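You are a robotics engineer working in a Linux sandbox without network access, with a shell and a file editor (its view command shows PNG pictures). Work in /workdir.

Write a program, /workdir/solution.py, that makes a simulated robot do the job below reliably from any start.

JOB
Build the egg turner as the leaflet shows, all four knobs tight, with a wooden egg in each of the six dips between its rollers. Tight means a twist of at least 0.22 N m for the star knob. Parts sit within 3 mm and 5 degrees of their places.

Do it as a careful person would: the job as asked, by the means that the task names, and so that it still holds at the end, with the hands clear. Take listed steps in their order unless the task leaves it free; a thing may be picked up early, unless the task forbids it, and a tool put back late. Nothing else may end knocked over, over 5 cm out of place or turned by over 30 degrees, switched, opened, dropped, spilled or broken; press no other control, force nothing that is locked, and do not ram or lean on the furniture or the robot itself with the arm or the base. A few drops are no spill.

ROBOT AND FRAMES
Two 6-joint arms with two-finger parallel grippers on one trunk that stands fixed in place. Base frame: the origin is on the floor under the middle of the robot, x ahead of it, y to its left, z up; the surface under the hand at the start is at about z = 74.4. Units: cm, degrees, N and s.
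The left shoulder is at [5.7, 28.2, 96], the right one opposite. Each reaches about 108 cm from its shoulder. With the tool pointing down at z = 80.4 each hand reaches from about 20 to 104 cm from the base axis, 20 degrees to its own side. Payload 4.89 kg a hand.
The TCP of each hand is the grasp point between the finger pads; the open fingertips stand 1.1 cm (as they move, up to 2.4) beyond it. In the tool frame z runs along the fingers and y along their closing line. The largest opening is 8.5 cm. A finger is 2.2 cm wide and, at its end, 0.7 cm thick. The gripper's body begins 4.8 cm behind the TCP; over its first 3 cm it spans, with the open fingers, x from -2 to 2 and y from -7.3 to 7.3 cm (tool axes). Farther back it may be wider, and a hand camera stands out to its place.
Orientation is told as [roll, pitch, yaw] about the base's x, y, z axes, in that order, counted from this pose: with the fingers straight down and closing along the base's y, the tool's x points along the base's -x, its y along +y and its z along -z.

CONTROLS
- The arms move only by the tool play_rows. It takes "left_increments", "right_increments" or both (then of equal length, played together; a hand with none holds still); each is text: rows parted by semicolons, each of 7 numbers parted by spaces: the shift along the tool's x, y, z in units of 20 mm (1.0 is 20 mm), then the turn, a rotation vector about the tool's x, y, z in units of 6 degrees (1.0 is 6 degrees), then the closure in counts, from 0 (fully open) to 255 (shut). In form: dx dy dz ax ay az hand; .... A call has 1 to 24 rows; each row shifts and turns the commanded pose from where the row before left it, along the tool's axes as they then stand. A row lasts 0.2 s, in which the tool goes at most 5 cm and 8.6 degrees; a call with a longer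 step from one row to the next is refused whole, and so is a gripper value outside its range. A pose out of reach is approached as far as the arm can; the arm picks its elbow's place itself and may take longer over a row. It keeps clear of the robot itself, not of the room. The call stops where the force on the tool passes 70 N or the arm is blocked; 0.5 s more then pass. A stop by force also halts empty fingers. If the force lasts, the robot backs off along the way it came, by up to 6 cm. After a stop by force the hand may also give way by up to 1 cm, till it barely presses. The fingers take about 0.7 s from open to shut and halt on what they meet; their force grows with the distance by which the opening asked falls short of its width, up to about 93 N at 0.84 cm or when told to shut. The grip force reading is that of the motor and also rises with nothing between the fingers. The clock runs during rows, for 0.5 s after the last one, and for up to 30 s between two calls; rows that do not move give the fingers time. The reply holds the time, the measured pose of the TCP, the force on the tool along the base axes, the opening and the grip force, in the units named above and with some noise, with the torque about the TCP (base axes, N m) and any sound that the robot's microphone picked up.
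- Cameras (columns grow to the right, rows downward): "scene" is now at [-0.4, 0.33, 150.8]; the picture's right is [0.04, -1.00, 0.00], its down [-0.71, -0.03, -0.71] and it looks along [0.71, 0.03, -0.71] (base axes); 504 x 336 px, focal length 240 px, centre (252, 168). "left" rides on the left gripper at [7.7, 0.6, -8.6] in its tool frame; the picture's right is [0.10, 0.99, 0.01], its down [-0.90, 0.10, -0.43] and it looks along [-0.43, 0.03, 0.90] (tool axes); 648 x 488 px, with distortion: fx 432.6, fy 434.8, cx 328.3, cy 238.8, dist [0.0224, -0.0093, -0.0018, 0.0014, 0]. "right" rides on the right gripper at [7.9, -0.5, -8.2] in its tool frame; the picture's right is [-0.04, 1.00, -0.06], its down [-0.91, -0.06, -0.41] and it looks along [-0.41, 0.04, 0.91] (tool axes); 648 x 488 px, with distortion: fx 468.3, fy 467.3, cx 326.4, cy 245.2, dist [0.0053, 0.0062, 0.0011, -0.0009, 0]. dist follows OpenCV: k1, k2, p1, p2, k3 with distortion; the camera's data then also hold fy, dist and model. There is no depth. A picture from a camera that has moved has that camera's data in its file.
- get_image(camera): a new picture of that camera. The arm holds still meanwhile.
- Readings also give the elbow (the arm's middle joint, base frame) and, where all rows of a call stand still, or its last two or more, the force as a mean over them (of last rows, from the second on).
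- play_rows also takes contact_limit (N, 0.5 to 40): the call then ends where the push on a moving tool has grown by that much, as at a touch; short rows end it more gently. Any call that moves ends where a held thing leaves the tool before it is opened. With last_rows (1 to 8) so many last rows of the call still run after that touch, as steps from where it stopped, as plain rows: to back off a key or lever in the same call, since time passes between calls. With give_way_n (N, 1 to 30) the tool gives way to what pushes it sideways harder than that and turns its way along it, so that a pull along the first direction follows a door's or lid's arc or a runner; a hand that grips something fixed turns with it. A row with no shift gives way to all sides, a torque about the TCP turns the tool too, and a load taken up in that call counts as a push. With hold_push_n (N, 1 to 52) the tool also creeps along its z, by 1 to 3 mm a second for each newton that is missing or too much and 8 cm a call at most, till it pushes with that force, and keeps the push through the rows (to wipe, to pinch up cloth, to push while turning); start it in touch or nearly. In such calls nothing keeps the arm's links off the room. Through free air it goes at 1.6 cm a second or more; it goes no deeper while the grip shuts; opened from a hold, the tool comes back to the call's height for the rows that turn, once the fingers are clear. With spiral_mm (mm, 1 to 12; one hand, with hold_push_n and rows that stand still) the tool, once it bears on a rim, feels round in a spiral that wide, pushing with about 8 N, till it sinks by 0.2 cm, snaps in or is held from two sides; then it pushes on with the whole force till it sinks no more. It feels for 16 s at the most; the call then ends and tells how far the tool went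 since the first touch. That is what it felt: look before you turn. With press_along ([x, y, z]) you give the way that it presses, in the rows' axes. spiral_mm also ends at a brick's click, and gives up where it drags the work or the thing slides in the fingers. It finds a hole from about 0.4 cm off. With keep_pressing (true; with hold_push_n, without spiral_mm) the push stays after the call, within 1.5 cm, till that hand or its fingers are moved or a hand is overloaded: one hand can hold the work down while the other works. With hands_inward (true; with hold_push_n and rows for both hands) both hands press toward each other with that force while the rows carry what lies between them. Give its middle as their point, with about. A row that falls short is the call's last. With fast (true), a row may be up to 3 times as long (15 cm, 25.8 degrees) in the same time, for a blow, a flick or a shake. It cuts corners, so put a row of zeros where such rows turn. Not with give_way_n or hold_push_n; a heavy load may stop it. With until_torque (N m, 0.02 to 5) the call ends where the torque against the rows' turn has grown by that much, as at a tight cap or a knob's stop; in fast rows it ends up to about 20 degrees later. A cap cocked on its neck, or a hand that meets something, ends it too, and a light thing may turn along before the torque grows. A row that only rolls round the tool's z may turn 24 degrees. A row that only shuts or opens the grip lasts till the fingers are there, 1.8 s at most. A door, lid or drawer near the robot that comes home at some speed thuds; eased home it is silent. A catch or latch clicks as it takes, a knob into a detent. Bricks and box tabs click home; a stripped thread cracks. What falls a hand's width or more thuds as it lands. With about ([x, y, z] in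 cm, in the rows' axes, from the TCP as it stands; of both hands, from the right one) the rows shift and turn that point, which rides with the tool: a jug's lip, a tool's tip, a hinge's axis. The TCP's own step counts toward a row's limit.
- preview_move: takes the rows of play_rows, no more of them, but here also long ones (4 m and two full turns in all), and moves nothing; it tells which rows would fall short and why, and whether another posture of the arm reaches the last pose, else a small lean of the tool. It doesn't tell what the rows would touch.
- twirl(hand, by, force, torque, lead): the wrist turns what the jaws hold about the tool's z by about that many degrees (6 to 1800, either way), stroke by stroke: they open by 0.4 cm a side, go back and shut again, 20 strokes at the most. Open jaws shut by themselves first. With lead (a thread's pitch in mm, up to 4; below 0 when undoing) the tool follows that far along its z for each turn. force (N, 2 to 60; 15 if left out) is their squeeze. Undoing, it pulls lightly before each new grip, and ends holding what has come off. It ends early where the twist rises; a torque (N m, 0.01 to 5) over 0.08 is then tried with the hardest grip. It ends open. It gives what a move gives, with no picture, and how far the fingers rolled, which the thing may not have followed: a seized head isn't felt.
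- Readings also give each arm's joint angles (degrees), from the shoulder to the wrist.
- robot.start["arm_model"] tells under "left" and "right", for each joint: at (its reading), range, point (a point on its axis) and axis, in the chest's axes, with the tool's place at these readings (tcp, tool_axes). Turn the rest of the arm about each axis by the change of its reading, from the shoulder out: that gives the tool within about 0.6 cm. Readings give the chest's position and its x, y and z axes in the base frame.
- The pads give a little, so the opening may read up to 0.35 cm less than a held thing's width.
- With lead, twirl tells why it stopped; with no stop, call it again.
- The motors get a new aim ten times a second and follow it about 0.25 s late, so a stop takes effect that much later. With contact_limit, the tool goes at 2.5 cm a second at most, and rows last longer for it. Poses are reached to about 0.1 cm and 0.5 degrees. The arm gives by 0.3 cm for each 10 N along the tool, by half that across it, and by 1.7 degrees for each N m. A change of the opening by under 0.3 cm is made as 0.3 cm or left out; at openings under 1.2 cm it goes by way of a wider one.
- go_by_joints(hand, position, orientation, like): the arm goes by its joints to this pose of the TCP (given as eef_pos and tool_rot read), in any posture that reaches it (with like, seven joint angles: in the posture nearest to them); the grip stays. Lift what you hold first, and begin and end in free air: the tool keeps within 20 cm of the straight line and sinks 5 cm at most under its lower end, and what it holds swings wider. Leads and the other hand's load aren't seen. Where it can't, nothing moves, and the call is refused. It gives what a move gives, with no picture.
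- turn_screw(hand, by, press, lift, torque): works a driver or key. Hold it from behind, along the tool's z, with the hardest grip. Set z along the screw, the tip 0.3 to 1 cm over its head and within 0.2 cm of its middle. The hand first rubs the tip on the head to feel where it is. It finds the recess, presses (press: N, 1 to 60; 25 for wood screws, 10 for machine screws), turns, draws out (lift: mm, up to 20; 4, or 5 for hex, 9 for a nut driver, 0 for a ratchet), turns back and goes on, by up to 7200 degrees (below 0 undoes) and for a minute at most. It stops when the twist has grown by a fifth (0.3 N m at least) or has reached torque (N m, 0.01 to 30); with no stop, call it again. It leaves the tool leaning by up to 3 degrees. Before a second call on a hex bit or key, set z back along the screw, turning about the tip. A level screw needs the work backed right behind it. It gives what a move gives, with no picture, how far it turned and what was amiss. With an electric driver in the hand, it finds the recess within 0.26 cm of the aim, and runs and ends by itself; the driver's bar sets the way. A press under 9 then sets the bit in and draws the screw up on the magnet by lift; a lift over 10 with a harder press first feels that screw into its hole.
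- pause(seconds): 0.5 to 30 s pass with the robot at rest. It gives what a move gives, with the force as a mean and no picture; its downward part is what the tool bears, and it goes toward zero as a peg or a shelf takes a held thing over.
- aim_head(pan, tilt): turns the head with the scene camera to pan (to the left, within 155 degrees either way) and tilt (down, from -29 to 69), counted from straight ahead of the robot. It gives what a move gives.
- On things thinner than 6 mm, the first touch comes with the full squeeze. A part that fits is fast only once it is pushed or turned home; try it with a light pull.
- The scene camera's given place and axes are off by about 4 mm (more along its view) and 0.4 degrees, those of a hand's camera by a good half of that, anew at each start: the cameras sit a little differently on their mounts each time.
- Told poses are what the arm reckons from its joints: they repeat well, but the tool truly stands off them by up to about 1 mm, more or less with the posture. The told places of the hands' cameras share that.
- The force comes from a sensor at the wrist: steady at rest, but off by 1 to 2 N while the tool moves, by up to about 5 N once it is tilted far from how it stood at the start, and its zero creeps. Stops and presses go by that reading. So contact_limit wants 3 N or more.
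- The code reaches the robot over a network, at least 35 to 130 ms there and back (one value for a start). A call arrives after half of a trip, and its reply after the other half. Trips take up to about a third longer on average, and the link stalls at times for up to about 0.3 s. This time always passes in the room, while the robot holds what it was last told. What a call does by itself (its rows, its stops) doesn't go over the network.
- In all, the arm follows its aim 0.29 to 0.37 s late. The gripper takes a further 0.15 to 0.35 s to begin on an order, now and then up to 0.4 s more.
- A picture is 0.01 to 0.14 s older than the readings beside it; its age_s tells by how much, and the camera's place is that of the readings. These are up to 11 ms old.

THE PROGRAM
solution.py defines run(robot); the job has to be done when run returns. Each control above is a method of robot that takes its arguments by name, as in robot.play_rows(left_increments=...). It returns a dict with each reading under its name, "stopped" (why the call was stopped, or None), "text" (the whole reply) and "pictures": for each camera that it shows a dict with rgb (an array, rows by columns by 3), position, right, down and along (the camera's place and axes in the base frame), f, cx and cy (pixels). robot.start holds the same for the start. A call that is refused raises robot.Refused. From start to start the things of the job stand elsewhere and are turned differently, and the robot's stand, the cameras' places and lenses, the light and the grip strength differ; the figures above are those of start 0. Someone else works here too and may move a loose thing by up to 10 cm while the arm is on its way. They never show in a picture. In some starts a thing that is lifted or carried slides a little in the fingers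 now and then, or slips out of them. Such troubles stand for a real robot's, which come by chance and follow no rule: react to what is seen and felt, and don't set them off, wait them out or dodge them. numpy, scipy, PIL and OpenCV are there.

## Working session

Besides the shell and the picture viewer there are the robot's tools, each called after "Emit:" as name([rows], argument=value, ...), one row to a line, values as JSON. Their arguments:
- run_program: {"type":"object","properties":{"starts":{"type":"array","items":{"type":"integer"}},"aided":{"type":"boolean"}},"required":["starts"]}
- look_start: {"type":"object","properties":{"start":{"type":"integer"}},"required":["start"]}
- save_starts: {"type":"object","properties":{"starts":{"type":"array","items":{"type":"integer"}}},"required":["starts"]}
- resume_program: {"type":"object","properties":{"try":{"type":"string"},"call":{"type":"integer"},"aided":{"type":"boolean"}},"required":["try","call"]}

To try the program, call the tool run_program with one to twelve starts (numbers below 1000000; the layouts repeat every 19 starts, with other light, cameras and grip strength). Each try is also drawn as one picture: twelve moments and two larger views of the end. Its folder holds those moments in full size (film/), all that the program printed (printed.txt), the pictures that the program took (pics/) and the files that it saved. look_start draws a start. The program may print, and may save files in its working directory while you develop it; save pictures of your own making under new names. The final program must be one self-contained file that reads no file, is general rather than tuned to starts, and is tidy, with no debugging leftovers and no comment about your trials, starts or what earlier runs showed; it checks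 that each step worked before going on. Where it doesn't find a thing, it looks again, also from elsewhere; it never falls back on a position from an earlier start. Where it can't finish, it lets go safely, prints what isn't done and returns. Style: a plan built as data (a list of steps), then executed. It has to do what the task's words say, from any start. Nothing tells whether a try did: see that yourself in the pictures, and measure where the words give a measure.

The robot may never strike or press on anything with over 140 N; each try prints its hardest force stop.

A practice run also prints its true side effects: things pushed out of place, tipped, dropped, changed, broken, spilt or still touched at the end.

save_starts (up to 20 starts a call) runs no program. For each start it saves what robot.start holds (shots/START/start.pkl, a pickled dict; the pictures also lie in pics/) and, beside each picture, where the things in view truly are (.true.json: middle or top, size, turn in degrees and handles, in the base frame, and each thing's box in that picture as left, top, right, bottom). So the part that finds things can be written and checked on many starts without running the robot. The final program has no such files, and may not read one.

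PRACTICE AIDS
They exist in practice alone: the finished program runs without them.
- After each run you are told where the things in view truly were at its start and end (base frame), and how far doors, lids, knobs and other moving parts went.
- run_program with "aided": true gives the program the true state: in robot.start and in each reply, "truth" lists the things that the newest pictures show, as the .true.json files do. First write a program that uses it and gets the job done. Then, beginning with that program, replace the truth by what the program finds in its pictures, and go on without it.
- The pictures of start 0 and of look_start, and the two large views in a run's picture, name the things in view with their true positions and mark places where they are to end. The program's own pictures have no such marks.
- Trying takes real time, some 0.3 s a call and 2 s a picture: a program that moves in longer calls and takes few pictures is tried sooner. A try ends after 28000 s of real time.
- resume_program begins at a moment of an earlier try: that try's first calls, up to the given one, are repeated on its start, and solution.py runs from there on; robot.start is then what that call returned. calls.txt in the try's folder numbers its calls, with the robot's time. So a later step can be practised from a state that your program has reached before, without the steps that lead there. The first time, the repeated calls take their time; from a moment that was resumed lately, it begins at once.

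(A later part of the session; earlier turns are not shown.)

View /workdir/tmp/a.png

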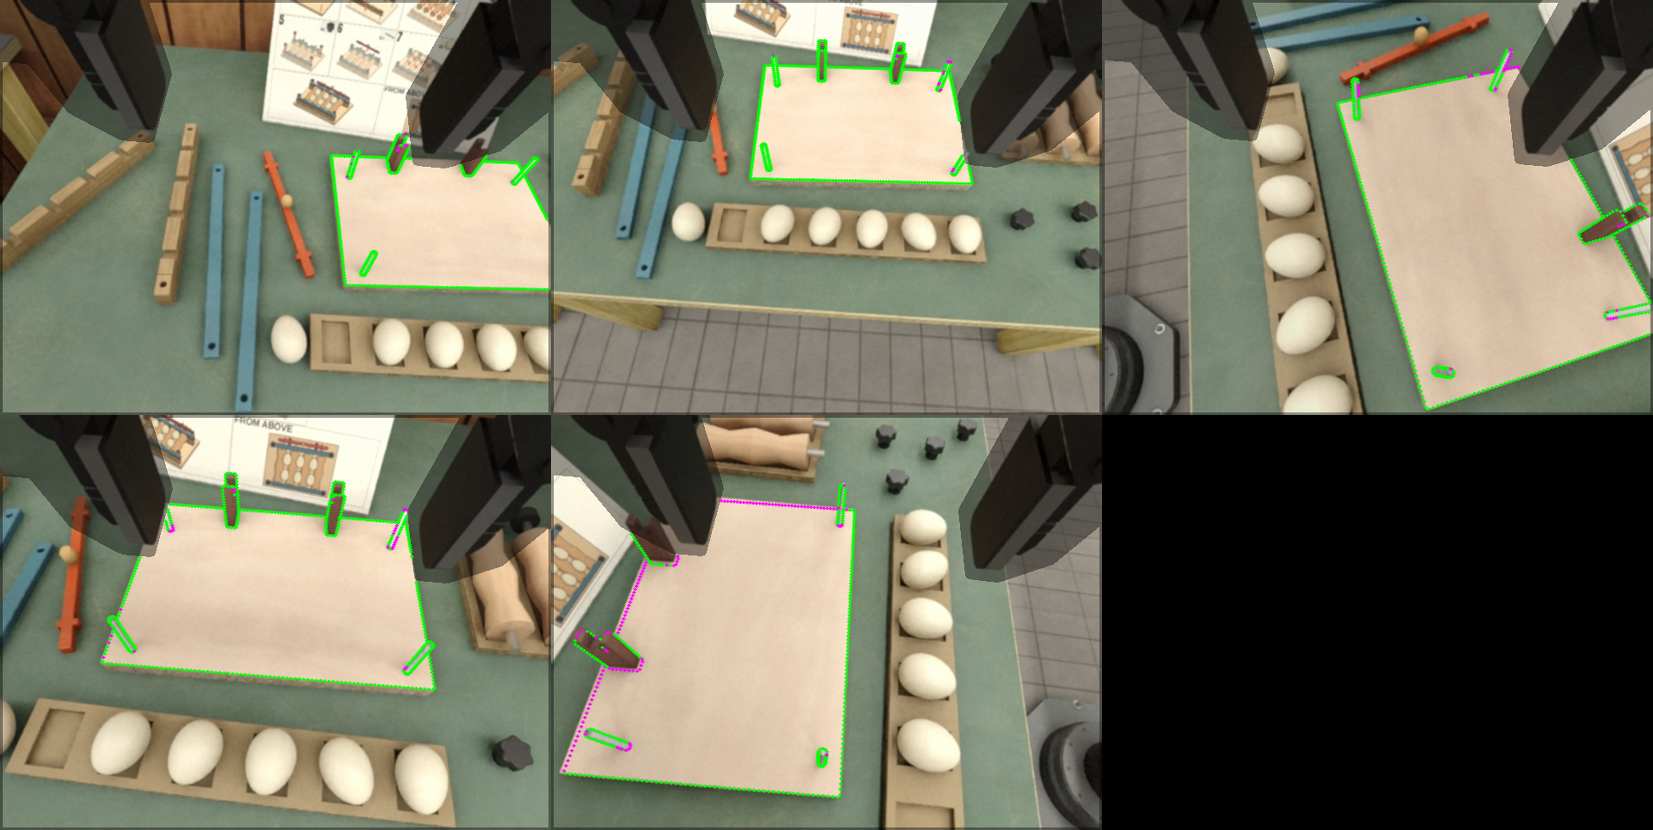

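```bash
cd /workdir && wc -l src/*.py && cat src/00_head.py src/10_shapes.py src/20_vision.py
```

```text
  103 src/00_head.py
  138 src/10_shapes.py
  246 src/20_vision.py
  170 src/30_arm.py
  155 src/40_parts.py
  218 src/50_bench.py
  231 src/60_holds.py
  487 src/70_job.py
   86 src/80_plan.py
 1834 total
"""Build the egg turner from its leaflet and lay a wooden egg in each dip.

The parts are found with the hand cameras, by colour first and then by fitting
edge models. PLAN, at the end of the file, lists the steps in the leaflet's order.
Units are cm, degrees and N; a pose is a 4 x 4 matrix in the base frame.
"""
import itertools
from collections import Counter
from dataclasses import dataclass, field, replace
from functools import cached_property, lru_cache

import cv2
import numpy as np
from scipy.spatial import ConvexHull
from scipy.spatial.transform import Rotation


class Trouble(Exception):
    """A step did not go as it should."""


# ---------------------------------------------------------------- poses

def shift(x=0.0, y=0.0, z=0.0):
    pose = np.eye(4)
    pose[:3, 3] = x, y, z
    return pose


def turn(roll=0.0, pitch=0.0, yaw=0.0):
    pose = np.eye(4)
    pose[:3, :3] = Rotation.from_euler("xyz", [roll, pitch, yaw], degrees=True).as_matrix()
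    return pose


def twist(step):
    """The pose made of a shift and a rotation vector (six numbers)."""
    pose = shift(*step[:3])
    pose[:3, :3] = Rotation.from_rotvec(step[3:6], degrees=True).as_matrix()
    return pose


def rotation_vector(pose):
    return Rotation.from_matrix(pose[:3, :3]).as_rotvec(degrees=True)


def angle_between(a, b):
    return np.linalg.norm(rotation_vector(a @ inv(b)))


def inv(pose):
    return np.linalg.inv(pose)


def carry(pose, points):
    return np.asarray(points, float) @ pose[:3, :3].T + pose[:3, 3]


def place_of(pose):
    return pose[:3, 3].copy()


def yaw_of(pose):
    return np.degrees(np.arctan2(pose[1, 0], pose[0, 0]))


def tilt_of(pose):
    return np.degrees(np.arccos(np.clip(pose[2, 2], -1, 1)))


def levelled(pose):
    return shift(*place_of(pose)) @ turn(yaw=yaw_of(pose))


def scaled(pose, scale):
    return shift(*((scale - 1) * place_of(pose))) @ pose


def raised(pose, by):
    return shift(z=by) @ pose


def at_height(pose, z):
    return raised(pose, z - pose[2, 3])


def apart(a, b):
    """The level distance between two poses."""
    return np.hypot(*(a[:2, 3] - b[:2, 3]))


def wrap(angle, period=360.0):
    return (angle + period / 2) % period - period / 2


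def unit(vectors):
    vectors = np.asarray(vectors, float)
    return vectors / (np.linalg.norm(vectors, axis=-1, keepdims=True) + 1e-12)


DOWN = np.diag([-1.0, 1.0, -1.0, 1.0])  # the tool at roll = pitch = yaw = 0


# ---------------------------------------------------------------- edge models

TABLE, PALE, WHITE, WOOD, BLUE, RED, BLACK, PLAIN, BORE = range(9)  # the tones of surfaces


@dataclass
class Solid:
    """A convex body: its corners, and the planes that bound it."""
    points: np.ndarray
    planes: np.ndarray
    black: bool

    def moved(self, pose, scale):
        return Solid(carry(pose, scale * self.points), self.planes * [1, 1, 1, scale] @ inv(pose), self.black)


def hull(points, black=False):
    points = np.array(points, float)
    return Solid(points, np.unique(ConvexHull(points).equations.round(6), axis=0), black)


@dataclass
class Shape:
    """Points on a thing's edges, and the solids that hide what is behind them.

    A row of edges holds a point, its tangent, the normals of its two faces, whether
    the edge also shows when both faces are in view, and the first face's tone.
    """
    edges: np.ndarray = field(default_factory=lambda: np.zeros((0, 14)))
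    solids: list = field(default_factory=list)

    def __add__(self, other):
        return Shape(np.vstack([self.edges, other.edges]), self.solids + other.solids)

    def moved(self, pose, scale=1.0):
        edges = self.edges.copy()
        edges[:, :3] = carry(pose, scale * edges[:, :3])
        for k in (3, 6, 9):
            edges[:, k:k + 3] = edges[:, k:k + 3] @ pose[:3, :3].T
        return Shape(edges, [solid.moved(pose, scale) for solid in self.solids])

    def bulk(self):
        return Shape(solids=self.solids)

    def corners(self):
        return np.vstack([solid.points for solid in self.solids])

    def near(self, point, radius):
        """The solids within a distance of the point."""
        return Shape(solids=[solid for solid in self.solids if (solid.planes @ [*point, 1]).max() < radius])

    @cached_property
    def planes(self):
        rows = [solid.planes for solid in self.solids]
        return np.vstack(rows), np.cumsum([0] + [len(planes) for planes in rows[:-1]])

    def distance(self, points):
        """About how far the nearest of the points is from the solids."""
        planes, starts = self.planes
        return np.maximum.reduceat(planes @ np.c_[points, np.ones(len(points))].T, starts).min()

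    def seen_from(self, eye):
        """The edges that show from a point. Black edges do not show against a black solid."""
        sight = eye - self.edges[:, :3]
        first = (sight * self.edges[:, 6:9]).sum(1) > 0
        second = (sight * self.edges[:, 9:12]).sum(1) > 0
        edges = self.edges[(first != second) | (first & (self.edges[:, 12] > 0))]
        for solid in self.solids:
            normals, offsets = solid.planes[:, :3], solid.planes[:, 3] + 0.04
            start, end = edges[:, :3] @ normals.T + offsets, normals @ eye + offsets
            cut = start / (start - end + 1e-12)
            behind = -0.2 * solid.black * (edges[:, 13] == BLACK)
            enters = np.where(start > end, cut, -1).max(1).clip(behind)
            leaves = np.where(start < end, cut, 1).min(1).clip(None, 1)
            edges = edges[enters >= leaves]
        return edges


def edge(a, b, first, second, crease, tone, spacing=0.4):
    a, b = np.array(a, float), np.array(b, float)
    count = max(1, int(np.linalg.norm(b - a) / spacing + 0.37))
    return [[*(a + (b - a) * (k + 0.5) / count), *unit(b - a), *first, *second, crease, tone]
            for k in range(count)]


def block(x0, x1, y0, y1, z0, z1):
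    return Shape(solids=[hull(list(itertools.product((x0, x1), (y0, y1), (z0, z1))))])


def prism(outline, low, high, tone, crease=False, top_only=False):
    """The edges of an anticlockwise outline drawn out along z."""
    corners = np.array(outline, float)
    ahead = unit(np.roll(corners, -1, 0) - corners)
    sides = np.c_[ahead[:, 1], -ahead[:, 0], np.zeros(len(ahead))]
    rows = []
    for k, (a, b) in enumerate(zip(corners, np.roll(corners, -1, 0))):
        rows += edge([*a, high], [*b, high], (0, 0, 1), sides[k], crease, tone)
        if not top_only:
            rows += edge([*a, low], [*b, low], sides[k], (0, 0, -1), False, tone)
            if np.cross(sides[k - 1], sides[k])[2] > 0:
                rows += edge([*a, low], [*a, high], sides[k - 1], sides[k], False, tone)
    return Shape(np.array(rows))


def oblong(x, y):
    return [(-x, -y), (x, -y), (x, y), (-x, y)]


def ring(count, phase=0.0):
    angles = (np.arange(count) + phase) * 2 * np.pi / count
    return np.c_[np.cos(angles), np.sin(angles)]


def lathe(profile, tone, facets=36):
    """A thing turned about z; the profile lists (z, radius) upward."""
    rows, solids = [], []
    spokes, before, after = ring(facets), ring(facets, -0.5), ring(facets, 0.5)
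    for (z0, r0), (z1, r1) in zip(profile, profile[1:]):
        out, up = unit([z1 - z0, r0 - r1])
        for spoke, a, b in zip(spokes, before, after):
            rows += edge([*(r0 * spoke), z0], [*(r1 * spoke), z1],
                         [*(out * a), up], [*(out * b), up], False, tone)
        solids.append(hull([[*(r * s), z] for z, r in ((z0, r0), (z1, r1)) for s in ring(12)], tone == BLACK))
    for (z, r), (z1, r1), way in ((profile[0], profile[1], -1), (profile[-1], profile[-2], 1)):
        out, up = unit([abs(z1 - z), way * (r1 - r)])
        for x, y in ring(int(8 + 10 * r)):
            rows.append([r * x, r * y, z, -y, x, 0, 0, 0, way, out * x, out * y, up, False, tone])
    return Shape(np.array(rows), solids)


def bore(x, low, high, radius, tone):
    """The rims of an upright hole; of a deep, dark one only the upper rim shows."""
    rows = []
    for c, s in ring(28):
        rows.append([x + radius * c, radius * s, high, -s, c, 0, 0, 0, 1, -c, -s, 0, tone == BORE, tone])
        if tone != BORE:
            rows.append([x + radius * c, radius * s, low, -s, c, 0, -c, -s, 0, 0, 0, -1, False, tone])
    return Shape(np.array(rows))


# ---------------------------------------------------------------- pictures

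# How each tone looks: measures of colour, counted from the table's, and where each goes from no to yes.
NOT_BLUE = ("warm", -0.34, -0.18)
LOOKS = {
    TABLE: [("red", 0.14, 0.07), ("light", -1.2, -0.8), ("light", 0.4, 0.25), NOT_BLUE],
    PALE: [("light", 0.0, 0.3), ("warm", 0.42, 0.3), ("purple", 0.03, 0.13), NOT_BLUE],
    WHITE: [("light", -0.5, -0.2), ("warm", 0.36, 0.24), ("purple", 0.06, 0.16), NOT_BLUE],
    WOOD: [("warm", 0.2, 0.36), ("red", 0.12, 0.26), ("red", 0.85, 0.7)],
    BLUE: [("warm", -0.18, -0.34)],
    RED: [("red", 0.55, 0.8)],
    BLACK: [("shade", -0.5, -0.8), ("warm", -0.3, -0.15), ("warm", 0.4, 0.25)],
    PLAIN: [],
    BORE: [],
}


def ramp(values, zero, one):
    return np.clip((values - zero) / (one - zero), 0, 1)


def tip_length(opening):
    """How far the fingertips stand beyond the TCP."""
    return np.sqrt(5.7 ** 2 - (opening / 2 - 0.63) ** 2) - 3.3


def finger_solids(opening):
    """Corner points of the fingers and their links, in the tool frame."""
    half, tip = opening / 2, tip_length(opening)
    pad = [(half - 0.1, tip + 0.1), (half + 0.8, tip + 0.1), (half + 1.8, tip - 1.0),
           (half + 2.0, tip - 4.0), (half - 0.1, tip - 4.0)]
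    link = [(half - 0.1, tip - 3.6), (half + 3.4, tip - 3.6), (half + 4.5, -7.0), (0.3, -7.0)]
    return [np.array([(x, side * y, z) for x in (-width, width) for y, z in outline])
            for side in (-1, 1) for outline, width in ((pad, 1.3), (link, 2.1))]


@dataclass
class Camera:
    """What is learnt about a hand's camera."""
    seat: np.ndarray = field(default_factory=shift)  # its true pose, counted from the told one
    bias: np.ndarray = field(default_factory=shift)  # brings its arm's readings in line with the other arm's
    table: np.ndarray = None                         # the table's colour in it


class View:
    """A picture from a hand's camera."""

    def __init__(self, picture, camera, tool, opening):
        self.camera = camera
        self.told = shift(*picture["position"])
        self.told[:3, :3] = np.array([picture[k] for k in ("right", "down", "along")]).T
        self.focal = np.array([picture["f"], picture.get("fy", picture["f"])])
        self.centre = np.array([picture["cx"], picture["cy"]])
        self.distortion = np.array(picture.get("dist", np.zeros(5)))
        self.rgb = cv2.GaussianBlur(np.asarray(picture["rgb"], np.float32), (0, 0), 0.7)
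        self.clear = np.zeros(self.rgb.shape[:2], np.float32)
        self.clear[3:-3, 3:-3] = 1
        self.cover(carry(tool, points) for points in finger_solids(opening))

    @property
    def pose(self):
        return self.camera.bias @ self.told @ self.camera.seat

    def pixels(self, points):
        """The pixels of points that are given in the camera's frame."""
        depth = np.maximum(points[..., 2], 0.3)
        x, y = (np.clip(points[..., k] / depth, -9, 9) for k in (0, 1))
        k1, k2, p1, p2, k3 = self.distortion
        r2 = np.minimum(x * x + y * y, 1.5)
        gain = 1 + r2 * (k1 + r2 * (k2 + r2 * k3)) + 2 * (p1 * y + p2 * x)
        return np.stack([x * gain + p2 * r2, y * gain + p1 * r2], -1) * self.focal + self.centre

    def project(self, points):
        return self.pixels(carry(inv(self.pose), points))

    def cover(self, solids):
        """Leave out the pixels behind these convex sets of points."""
        for points in solids:
            hull = cv2.convexHull(self.project(points).round().astype(np.int32))
            cv2.fillConvexPoly(self.clear, hull, 0)
            cv2.polylines(self.clear, [hull], True, 0, 9)

    def likeness(self, colours, tone):
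        """How much each of the colours looks like the tone, from 0 to 1."""
        logs = np.log(colours + 8) - self.camera.table
        red, blue, light = logs[..., 0] - logs[..., 1], logs[..., 2] - logs[..., 1], logs[..., 1]
        measures = dict(red=red, light=light, warm=red - blue, purple=red + blue,
                        shade=light - 1.5 * np.clip(red + blue, 0, 0.25))
        return np.prod([ramp(measures[name], *limits) for name, *limits in LOOKS[tone]], 0)


def table_colour(views):
    """The logarithm of the table's colour; the table is the greenest large thing in view."""
    logs = np.log(np.vstack([view.rgb[view.clear > 0][::11] for view in views]) + 8)
    hues = logs - logs[:, 1:2]
    green = -hues[:, ::2].max(1)
    chosen = green > np.quantile(green, 0.85)
    for _ in range(3):
        chosen = np.linalg.norm(hues - np.median(hues[chosen], 0), axis=1) < 0.07
    return np.median(logs[chosen], 0)


def sample(image, pixels):
    pixels = pixels.astype(np.float32)
    return cv2.remap(image, pixels[..., 0], pixels[..., 1], cv2.INTER_LINEAR,
                     borderMode=cv2.BORDER_REPLICATE)


def match_edges(view, shape, to_camera, span):
    """Look for the shape's edges within span pixels of where they should show.

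    Gives the model's points, their normals in the picture, the pixels found, and
    how sure each of them is.
    """
    edges = shape.seen_from(inv(to_camera)[:3, 3])
    points, tones = edges[:, :3], edges[:, 13]
    at = view.pixels(carry(to_camera, points))
    keep = carry(to_camera, points)[:, 2] > 1
    if keep.any():
        keep &= sample(view.clear, at[None])[0] > 0.99
    if not keep.any():
        return np.zeros((0, 3)), np.zeros((0, 2)), np.zeros((0, 2)), np.zeros(0)
    edges, points, tones, at = edges[keep], points[keep], tones[keep], at[keep]
    along = unit(view.pixels(carry(to_camera, points + 0.02 * edges[:, 3:6])) - at)
    normal = along[:, ::-1] * [1, -1]
    outward = edges[:, 9:12] + edges[:, 6:9] * (edges[:, 12:13] == 0)
    normal *= np.sign(((view.pixels(carry(to_camera, points + 0.02 * outward)) - at) * normal).sum(1))[:, None]

    steps = np.arange(-span - 3, span + 3.1, 0.5)
    line = at[:, None] + steps[None, :, None] * normal[:, None]
    colour = sum(sample(view.rgb, line + k * along[:, None]) for k in (-1, 0, 1)) / 3
    like = np.zeros(line.shape[:2])
    for tone in np.unique(tones):
        like[tones == tone] = view.likeness(colour[tones == tone], tone)
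    change = colour[:, 8:-4] - colour[:, 4:-8]
    grey = change.mean(2)
    slope = np.sqrt(grey ** 2 + 4 * ((change - grey[..., None]) ** 2).mean(2))
    inside, outside = like[:, :-12], like[:, 12:]
    fitting = inside * (1 - 0.75 * outside)
    fitting[tones == PLAIN] = 1
    fitting[tones == BORE] = grey[tones == BORE] < 0
    fitting[tones == PALE] *= grey[tones == PALE] < 0
    peak = np.zeros(slope.shape, bool)
    peak[:, 1:-1] = (slope[:, 1:-1] >= slope[:, :-2]) & (slope[:, 1:-1] > slope[:, 2:])
    strength = peak * fitting * slope / (colour[:, 6:-6].mean(2) + 25)
    best = (strength * np.exp(-0.7 * (steps[6:-6] / span) ** 2)).argmax(1).clip(1, slope.shape[1] - 2)
    rows = np.arange(len(best))
    before, top, after = (slope[rows, best + k] for k in (-1, 0, 1))
    between = np.clip(0.25 * (before - after) / (before - 2 * top + after - 1e-6), -0.5, 0.5)
    found = at + (steps[6:-6][best] + between)[:, None] * normal
    return points, normal, found, ramp(strength[rows, best], 0.015, 0.06)


@dataclass
class Fit:
    pose: np.ndarray
    axes: np.ndarray
    support: float   # the share of the edges in view that were found in place
    count: int       # how many were in view
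    scale: float
    seat: np.ndarray


def fit_shape(shape, pose, views, slack, spans=(12, 6, 3, 2), axes=None):
    """Move the shape until its edges lie on those in the views.

    slack tells how far each unknown may be off (0 holds it): the shift and the turn in the
    given axes or else the shape's own, then its scale, then the shift and turn of the camera's seat.
    """
    axes = pose if axes is None else axes
    within = inv(axes) @ pose
    slack = np.r_[slack, np.zeros(13 - len(slack))]
    free = np.flatnonzero(slack)
    unknowns = np.zeros(13)

    def to_cameras(x):
        thing = axes @ twist(x[:6]) @ within @ np.diag([1 + x[6]] * 3 + [1])
        seat = twist(x[7:])
        return [inv(view.pose @ seat) @ thing for view in views]

    def misses(x):
        return np.concatenate([((view.pixels(carry(to_camera, points)) - found) * normal).sum(1)
                               for view, to_camera, (points, normal, found, _)
                               in zip(views, to_cameras(x), matches)])

    for span in spans:
        matches = [match_edges(view, shape, to_camera, span)
                   for view, to_camera in zip(views, to_cameras(unknowns))]
        sure = np.concatenate([match[3] for match in matches])
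        for width in (0.7, 0.4, 0.25):
            miss = misses(unknowns)
            slopes = np.array([misses(unknowns + 1e-4 * np.eye(13)[k]) - miss for k in free]) / 1e-4
            weighted = slopes * sure / (1 + (miss / (width * span + 0.2)) ** 2) ** 2
            prior = 1 / slack[free] ** 2
            unknowns[free] -= np.linalg.solve(weighted @ slopes.T + np.diag(prior),
                                              weighted @ miss + prior * unknowns[free])
    support = (sure * ramp(np.abs(misses(unknowns)), spans[-1] + 0.5, spans[-1] / 2)).sum() / max(len(sure), 1)
    axes = axes @ twist(unknowns[:6])
    return Fit(axes @ within, axes, support, len(sure), 1 + unknowns[6], twist(unknowns[7:]))


# ---------------------------------------------------------------- maps of the table

CELL = 0.25
MAP = np.stack(np.meshgrid(np.arange(48, 128, CELL), np.arange(-66, 82, CELL), indexing="ij"), -1)


def map_layers(views, tone, z):
    """For each view: a tone on the level plane at height z, and where that plane is seen."""
    points = np.dstack([MAP, np.full(MAP.shape[:2], z)])
    for view in views:
        pixels = view.project(points)
        seen = sample(view.clear, pixels) > 0.5
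        values = np.zeros(seen.shape, np.float32)
        values[seen] = view.likeness(sample(view.rgb, pixels)[seen], tone)
        yield np.array([values, seen])


def stencil(outline, yaw):
    corners = carry(turn(yaw=yaw), np.c_[outline, np.zeros(len(outline))])[:, 1::-1] / CELL
    half = int(np.linalg.norm(corners, axis=1).max()) + 2
    image = np.zeros((2 * half + 1,) * 2, np.uint8)
    cv2.fillPoly(image, [((corners + half) * 16).round().astype(np.int32)], 1, shift=4)
    return image.astype(np.float32) / image.sum()


def likely_poses(kind, views, z):
    """The level poses at height z where the views show the kind's colours, the best first."""
    layers = {}
    for tone, height, _, _ in kind.patches:
        if (tone, height) not in layers:
            values, seen = sum(map_layers(views, tone, z + height))
            layers[tone, height] = values / (seen + 0.05)
    best, yaws = np.full(MAP.shape[:2], -9.0), np.zeros(MAP.shape[:2])
    for yaw in kind.yaws:
        score = sum(weight * cv2.filter2D(layers[tone, height], -1, stencil(outline, yaw))
                    for tone, height, weight, outline in kind.patches)
        yaws[score > best] = yaw
        best = np.maximum(best, score)
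    while best.max() > 0.2:
        cell = np.unravel_index(best.argmax(), best.shape)
        pose = shift(*MAP[cell], z) @ turn(yaw=yaws[cell])
        best[(np.abs((MAP - MAP[cell]) @ pose[:2, :2]) < kind.room).all(-1)] = -9
        yield pose
```

```bash
cd /workdir && cat src/30_arm.py src/40_parts.py
```

```text
# ---------------------------------------------------------------- arms

WIDE_OPEN = 8.52
STRETCH = 81.0       # how far the wrist may get from the shoulder's axis
SPIN = 173.0         # how far the last joint may turn either way


def stance(x, y, z, lean=0.0, yaw=0.0):
    """A pose of the tool, pointing down or leaning ahead."""
    return shift(x, y, z) @ turn(0, -lean, yaw) @ DOWN


def backed(tool, by):
    """The tool's pose, drawn back as steeply upward as the pads allow."""
    return shift(*(by * unit([0, 0, 1] - tool[2, 1] * tool[:3, 1]))) @ tool


class Link:
    """The calls to the robot, and its last readings."""

    def __init__(self, robot):
        self.robot, self.reply = robot, robot.start

    def call(self, control, **arguments):
        try:
            self.reply = getattr(self.robot, control)(**arguments)
        except self.robot.Refused as refusal:
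            raise Trouble(f"{control} was refused: {refusal}") from refusal
        return self.reply


class Arm:
    """One arm with its gripper and camera. It keeps count of the commanded pose."""

    def __init__(self, link, name):
        self.link, self.name = link, name
        self.side = 1 if name == "left" else -1
        self.camera = Camera()
        self.aim = self.pose
        self.asked = WIDE_OPEN
        self.hold = None
        self.pressing = False
        self.rest = stance(49, 41 * self.side, 104, 46, -46 * self.side)  # out of the way, facing the board
        model = link.robot.start["arm_model"][name]
        points, axes = np.array(model["point"]), np.array(model["axis"])
        self.shoulder = points[0] + link.reply["chest position"]
        self.side_step = abs((points[5] - points[0]) @ axes[1])
        self.wrist_step = abs((points[6] - points[5]) @ axes[5])
        self.tool_length = abs((model["tcp"] - points[5]) @ axes[6])

    def reading(self, what):
        return self.link.reply[f"{self.name}_{what}"]

    @property
    def pose(self):
        return self.camera.bias @ shift(*self.reading("eef_pos")) @ turn(*self.reading("tool_rot")) @ DOWN

    @property
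    def opening(self):
        return self.reading("grip_width")

    def wrist(self, pose):
        return pose[:3, 3] - self.tool_length * pose[:3, 2]

    def posture(self, pose):
        """For a tool pose: the arm's stretch, and its heading and the wrist's pitch, cant and spin."""
        wrist = self.wrist(pose) - self.shoulder
        sideways = np.arcsin(min(1, self.side_step / np.hypot(*wrist[:2])))
        heading = np.arctan2(wrist[1], wrist[0]) + self.side * sideways
        plane = np.array([[np.cos(heading), np.sin(heading), 0], [0, 0, 1]])
        x, y, z = (plane @ pose[:3, :3]).T
        ahead = np.array([-z[1], z[0]]) / np.hypot(*z)
        stretch = np.hypot(*(plane @ wrist - self.wrist_step * ahead))
        cant = np.arctan2(pose[:2, 2] @ [-np.sin(heading), np.cos(heading)], np.hypot(*z))
        return stretch, np.degrees([heading, np.arctan2(z[0], -z[1]), cant, np.arctan2(-y @ ahead, -x @ ahead)])

    def reaches(self, pose):
        stretch, (_, pitch, cant, spin) = self.posture(pose)
        return 25 < stretch < STRETCH and -80 < pitch < 115 and abs(cant) < 66 and abs(spin) < SPIN

    def within_reach(self, pose):
        """The pose, drawn level toward the shoulder as far as it has to be."""
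        inward = unit((self.shoulder - self.wrist(pose)) * [1, 1, 0])
        while self.posture(pose)[0] > STRETCH + 0.35:
            pose = shift(*(0.1 * inward)) @ pose
        return pose

    def line(self, start, end, step):
        """Poses from start to end, a row apart, along which the wrist's joints turn evenly."""
        first, last = (np.r_[place_of(pose), self.posture(pose)[1]] for pose in (start, end))
        count = int(np.linalg.norm(place_of(end - start)) / step) + 1
        while True:
            poses = [self.within_reach(shift(x, y, z) @ turn(cant, -pitch, heading) @ turn(yaw=spin) @ DOWN)
                     for x, y, z, heading, pitch, cant, spin in np.linspace(first, last, count + 1)]
            longest = max(max(np.linalg.norm(place_of(a - b)) / 4.8, angle_between(a, b) / 8.3)
                          for a, b in zip(poses, poses[1:]))
            if longest <= 1:
                return poses[1:]
            count = int(count * longest) + 1

    def path(self, waypoints, step):
        poses = [self.aim]
        for waypoint in waypoints:
            if len(poses) == 1 or not np.allclose(waypoint, poses[-1], atol=1e-3):
                poses += self.line(poses[-1], self.within_reach(waypoint), step)
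        return poses[1:]

    def rows(self, poses):
        closure = int(round(np.clip((WIDE_OPEN - self.asked) * 30, 0, 255)))
        steps = [inv(a) @ b for a, b in zip([self.aim] + poses, poses)]
        return "; ".join(" ".join(f"{v:.5f}" for v in (*place_of(step) / 2, *rotation_vector(step) / 6))
                         + f" {closure}" for step in steps)

    def play(self, poses, **options):
        """Play the poses as rows; tells why they were stopped, if they were."""
        for first in range(0, len(poses), 24):
            batch = poses[first:first + 24]
            options[f"{self.name}_increments"] = self.rows(batch)
            stopped = self.link.call("play_rows", **options)["stopped"]
            if np.linalg.norm(place_of(batch[-1] - self.pose)) > 1.5 or angle_between(batch[-1], self.pose) > 5:
                stopped = stopped or "it fell short"
            self.aim = self.pose if stopped else batch[-1]
            if self.hold and ("left the tool" in (stopped or "") or self.opening < self.asked + 0.12):
                lost, self.hold = self.hold, None
                raise Trouble(f"the {lost.kind.name} slipped out of the fingers")
            if stopped:
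                return stopped
        return None

    def recount(self):
        """Bring the count of the commanded pose in line with the readings; the hand has to be free."""
        off = np.r_[place_of(self.aim - self.pose), rotation_vector(self.aim @ inv(self.pose))]
        play = np.repeat([0.06, 0.28], 3)
        excess = twist(np.clip(off, -play, play) - off)
        self.aim = self.aim.copy()
        self.aim[:3, 3] += excess[:3, 3]
        self.aim[:3, :3] = excess[:3, :3] @ self.aim[:3, :3]

    def go(self, *waypoints, step=4.0):
        """Move through free air."""
        stopped = self.play(self.path(waypoints, step))
        if stopped:
            raise Trouble(f"the {self.name} arm was stopped: {stopped}")
        self.recount()

    def feel(self, target, force, step):
        """Move until a touch; tells whether there was one."""
        return bool(self.play(self.path([target], step), contact_limit=force))

    def press(self, force):
        """Push along the tool, and keep the push while the other arm works."""
        self.pressing = True
        self.play([self.aim] * 5, hold_push_n=force, keep_pressing=True)

    def load(self):
        """The upward force and the torque about the vertical, as means of several readings at rest."""
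        loads = []
        for _ in range(3):
            self.link.call("pause", seconds=0.5)
            loads.append((self.reading("mean force")[2], self.reading("ft_torque")[2]))
        return np.mean(loads, 0)

    def grip(self, opening, pose=None):
        self.asked = opening
        self.play([self.aim if pose is None else pose])
        return self.opening

    def look(self):
        picture = self.link.robot.get_image(camera=self.name)["pictures"][self.name]
        return View(picture, self.camera, self.pose, self.opening)
# ---------------------------------------------------------------- the kit, at scale 1

# In the board's frame the origin is under its middle, x runs along the rails and y toward the posts.
BOARD_TOP, RAIL_TOP, STRIP_TOP, STUD_TOP, POST_TOP = 1.8, 5.4, 6.5, 7.3, 7.45
STUD_X, PLAIN_ROW, POST_ROW, BAR_ROW = 13.5, -9.7, 6.9, 9.4
NOTCHES = (-9.3, -3.1, 3.1, 9.3)
AXLE_HEIGHT, ROLLER_ROW, WAIST, WHEEL = 4.7, -1.4, 3.5, 10.8


def board_shape():
    shape = prism(oblong(16, 11.4), 0, BOARD_TOP, PALE, crease=True, top_only=True)
    shape += block(-16, 16, -11.4, 11.4, 0, BOARD_TOP)
    for x, y in itertools.product((-STUD_X, STUD_X), (PLAIN_ROW, POST_ROW)):
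        shape += lathe([(BOARD_TOP, 0.297), (STUD_TOP, 0.297)], PLAIN).moved(shift(x, y))
    fork = [(1.38, BOARD_TOP), (1.38, POST_TOP), (0.9, POST_TOP), (0.7, POST_TOP - 0.25), (0.7, 6.0)]
    post = prism(fork + [(-x, z) for x, z in fork[::-1]], -0.58, 0.58, PLAIN)
    for x0, x1, top in ((-1.38, 1.38, 6.0), (-1.38, -0.7, POST_TOP), (0.7, 1.38, POST_TOP)):
        post += block(x0, x1, BOARD_TOP, top, -0.58, 0.58)
    for x in (-6.2, 6.2):
        shape += post.moved(shift(x, BAR_ROW) @ turn(90, 0, 90))
    return shape


def rail_shape():
    notch = [(0.78, 3.58), (0.58, 3.33), (0.58, 2.4), (-0.58, 2.4), (-0.58, 3.33), (-0.78, 3.58)]
    outline = [(-14.8, 3.58), (-14.8, 0.04), (14.8, 0.04), (14.8, 3.58)]
    outline += [(at + x, z) for at in NOTCHES[::-1] for x, z in notch]
    shape = prism(outline, -0.895, 0.895, WOOD).moved(turn(roll=90)) + block(-14.8, 14.8, -0.9, 0.9, 0, 2.4)
    for x0, x1 in zip((-15.45, *NOTCHES), (*NOTCHES, 15.45)):
        shape += block(x0 + 0.65, x1 - 0.65, -0.9, 0.9, 0, 3.52)
    return sum((bore(x, 0.1, 3.5, 0.372, BORE) for x in (-STUD_X, STUD_X)), shape)


def strip_shape():
    shape = prism(oblong(14.81, 0.895), 0.05, 1.07, BLUE) + block(0.42 - STUD_X, STUD_X - 0.42, -0.86, 0.86, 0.05, 1.07)
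    for half in (turn(), turn(yaw=180)):
        shape += (block(-14.77, 14.77, 0.42, 0.86, 0.05, 1.07) + block(STUD_X + 0.42, 14.77, -0.86, 0.86, 0.05, 1.07)
                  + bore(STUD_X, 0.25, 0.92, 0.388, BLUE)).moved(half)
    return shape


def bar_shape():
    quarter = [(8.05, -0.585), (8.05, -1.08), (8.8, -1.08), (8.8, -0.585), (11.49, -0.585)]
    half = [(-x, y) for x, y in quarter[::-1]] + quarter
    return (prism(half + [(-x, -y) for x, y in half], 0.04, 1.17, RED)
            + block(-11.49, 11.49, -0.585, 0.585, 0.04, 1.17)
            + block(8.05, 8.8, -1.08, 1.08, 0.04, 1.17) + block(-8.8, -8.05, -1.08, 1.08, 0.04, 1.17)
            + lathe([(1.2, 0.6), (1.8, 0.8), (2.5, 0.82), (3.1, 0.62)], PLAIN))


def roller_shape():
    body = [(-7, 2.22), (-WAIST, 1.63), (0, 2.22), (WAIST, 1.63), (7, 2.22)]
    return (lathe([(-9.2, 0.49), (-7, 0.49)], PLAIN) + lathe(body, PLAIN) + lathe([(7, 0.49), (10, 0.49)], PLAIN)
            + lathe([(10, 1.59), (11.56, 1.59)], BLACK)).moved(turn(pitch=90))


def knob_shape():
    star = ring(36) * np.tile([1.508, 1.408, 1.268, 1.228, 1.268, 1.408], 6)[:, None]
    return (prism(star, 1.25, 2.3, BLACK) + lathe([(1.25, 1.27), (2.3, 1.27)], BLACK).bulk()
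            + lathe([(0, 0.9), (0.7, 0.9)], BLACK) + lathe([(0.7, 0.7), (1.25, 0.7)], BLACK).bulk())


def egg_shape():
    angles = np.radians(np.linspace(-80, 80, 21))
    profile = zip(2.64 * np.sin(angles), 1.97 * np.cos(angles) * (1 - 0.106 * np.sin(angles)))
    return lathe(list(profile), PLAIN).moved(turn(pitch=90))


def slab_shape(x, y, height):
    return prism(oblong(x, y), 0, height, WOOD) + block(-x, x, -y, y, 0, height)


def patch(tone, height, outline, margin, weight=1.0):
    """A tone that fills an outline but not the margin round it."""
    outline = np.array(outline, float)
    middle = outline.mean(0)
    growth = 1 + margin / np.abs(outline - middle).max(0)
    share = 1 / (growth.prod() - 1)
    return [(tone, height, weight * (1 + share), outline),
            (tone, height, -weight * (1 + share), middle + (outline - middle) * growth)]


@dataclass(eq=False)
class Kind:
    """A kind of thing. Its x axis is its long one."""
    name: str
    number: int      # how many the kit has
    shape: Shape
    rest: float      # the height of its origin over the table
    patches: list    # its colours seen from above: tone, height, weight, outline
    yaws: range      # the turns at which to look for these
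    room: tuple      # how far apart two finds have to be, along and across
    tries: list      # the poses, counted from a find, at which to begin a fit
    slack: tuple     # how unsure its pose is before a fit
    falls: list = ()  # the poses, counted from its usual one, in which a fall may leave it
    play: float = 0.0  # how far it can slide lengthwise in its seat
    ways: tuple = (0,)  # the turns at which to look for it in its seat
    held: tuple = (0.1, 0.02, 0.02, 0, 0, 0)  # how unsure its pose in the fingers is

    @property
    def rolls(self):
        return self.rest > 0

    @property
    def size(self):
        return np.abs(self.shape.corners()).max()

    def steadied(self, pose):
        """The same pose; for a round thing, rolled until its y axis is level."""
        return pose @ turn(roll=-np.degrees(np.arctan2(pose[2, 1], pose[2, 2]))) if self.rolls else pose


def make_kit(scale):
    """The kinds by name, at the size that they have here."""
    flat = (1, 1, 0.02, 0, 0, 3)
    both_ways = [turn(), turn(yaw=180)]
    lengthwise = [shift(x) for x in (0, -1, 1, -2.2, 2.2)]
    body = np.array(oblong(7, 1.9)) - [WHEEL, 0]

    def slab(x, y, height):
        return patch(TABLE, height, oblong(x, y), 1.2, -0.7) + patch(WOOD, height, oblong(x, y), 1.2, 0.6)

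    def sides(y, z, roll):
        return [shift(0, side * y, z) @ turn(roll=side * roll) for side in (-1, 1)]

    kinds = [
        Kind("board", 1, board_shape(), 0.0, patch(PALE, BOARD_TOP, oblong(16, 11.4), 2.0, 0.6)
             + patch(TABLE, BOARD_TOP, oblong(16, 11.4), 2.0, -0.6), range(0, 360, 4), (17, 13), both_ways, flat),
        Kind("roller", 4, roller_shape(), 2.6, patch(BLACK, 0.0, oblong(1.0, 1.6), 1.2, 0.8)
             + [(WOOD, 0.5, 0.15, body), (TABLE, 0.5, -0.4, body)], range(0, 360, 6), (3, 3.5),
             [turn(yaw=yaw) @ shift(-WHEEL) for yaw in sorted(range(-32, 33, 4), key=abs)], (1, 1, 0.3, 0, 1, 5),
             play=0.4),
        Kind("egg", 6, egg_shape(), 2.4, patch(WHITE, 0.0, ring(16) * [2.6, 1.95], 1.0),
             range(0, 180, 15), (3.4, 3.0), both_ways, (1, 1, 0.4, 0, 5, 20),
             [turn(pitch=pitch) for pitch in (-60, 60)], play=0.6, ways=(0, 180)),
        Kind("rail", 2, rail_shape(), 0.0, patch(WOOD, 2.2, oblong(14.8, 1.1), 2.0),
             range(0, 180, 2), (24, 2.1), lengthwise, flat, sides(1.8, 0.9, 90) + [shift(z=3.6) @ turn(roll=180)]),
        Kind("bar", 1, bar_shape(), 0.0, patch(RED, 0.7, oblong(11.5, 0.7), 1.2),
             range(0, 180, 2), (20, 3), lengthwise, flat, sides(0.45, 1.28, 100), play=1.3),
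        Kind("strip", 2, strip_shape(), 0.0, patch(BLUE, 0.7, oblong(14.8, 0.9), 1.2),
             range(0, 180, 2), (24, 1.4), lengthwise, flat, sides(0.55, 0.9, 90)[:1]),
        Kind("knob", 4, knob_shape(), 0.0, patch(BLACK, 1.8, 1.4 * ring(16), 1.2),
             range(1), (1.7, 1.7), [turn(yaw=yaw) for yaw in (0, 20, 40)], (1, 1, 0.02, 0, 0, 20),
             [turn(yaw=yaw) @ shift(-1.4, 0, 1.32) @ turn(pitch=90) @ turn(yaw=30) for yaw in range(0, 360, 60)]
             + [shift(z=2.3) @ turn(roll=180)], ways=(0, 20, 40), held=(0.15, 0.06, 0.1, 0, 0, 0)),
        Kind("tray", 1, slab_shape(18.45, 3.16, 1.35), 0.0, slab(18.3, 3.1, 1.3),
             range(0, 180, 2), (20, 5), lengthwise, flat),
        Kind("rack", 1, slab_shape(12.2, 8.16, 1.14), 0.0, slab(12.2, 8.2, 1.5),
             range(0, 180, 3), (14, 10), lengthwise, flat),
    ]
    for kind in kinds:
        kind.shape, kind.rest = kind.shape.moved(np.eye(4), scale), scale * kind.rest
        kind.patches = [(tone, scale * z, weight, scale * outline) for tone, z, weight, outline in kind.patches]
        kind.tries, kind.falls = ([scaled(pose, scale) for pose in poses] for poses in (kind.tries, kind.falls))
    return {kind.name: kind for kind in kinds}
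```

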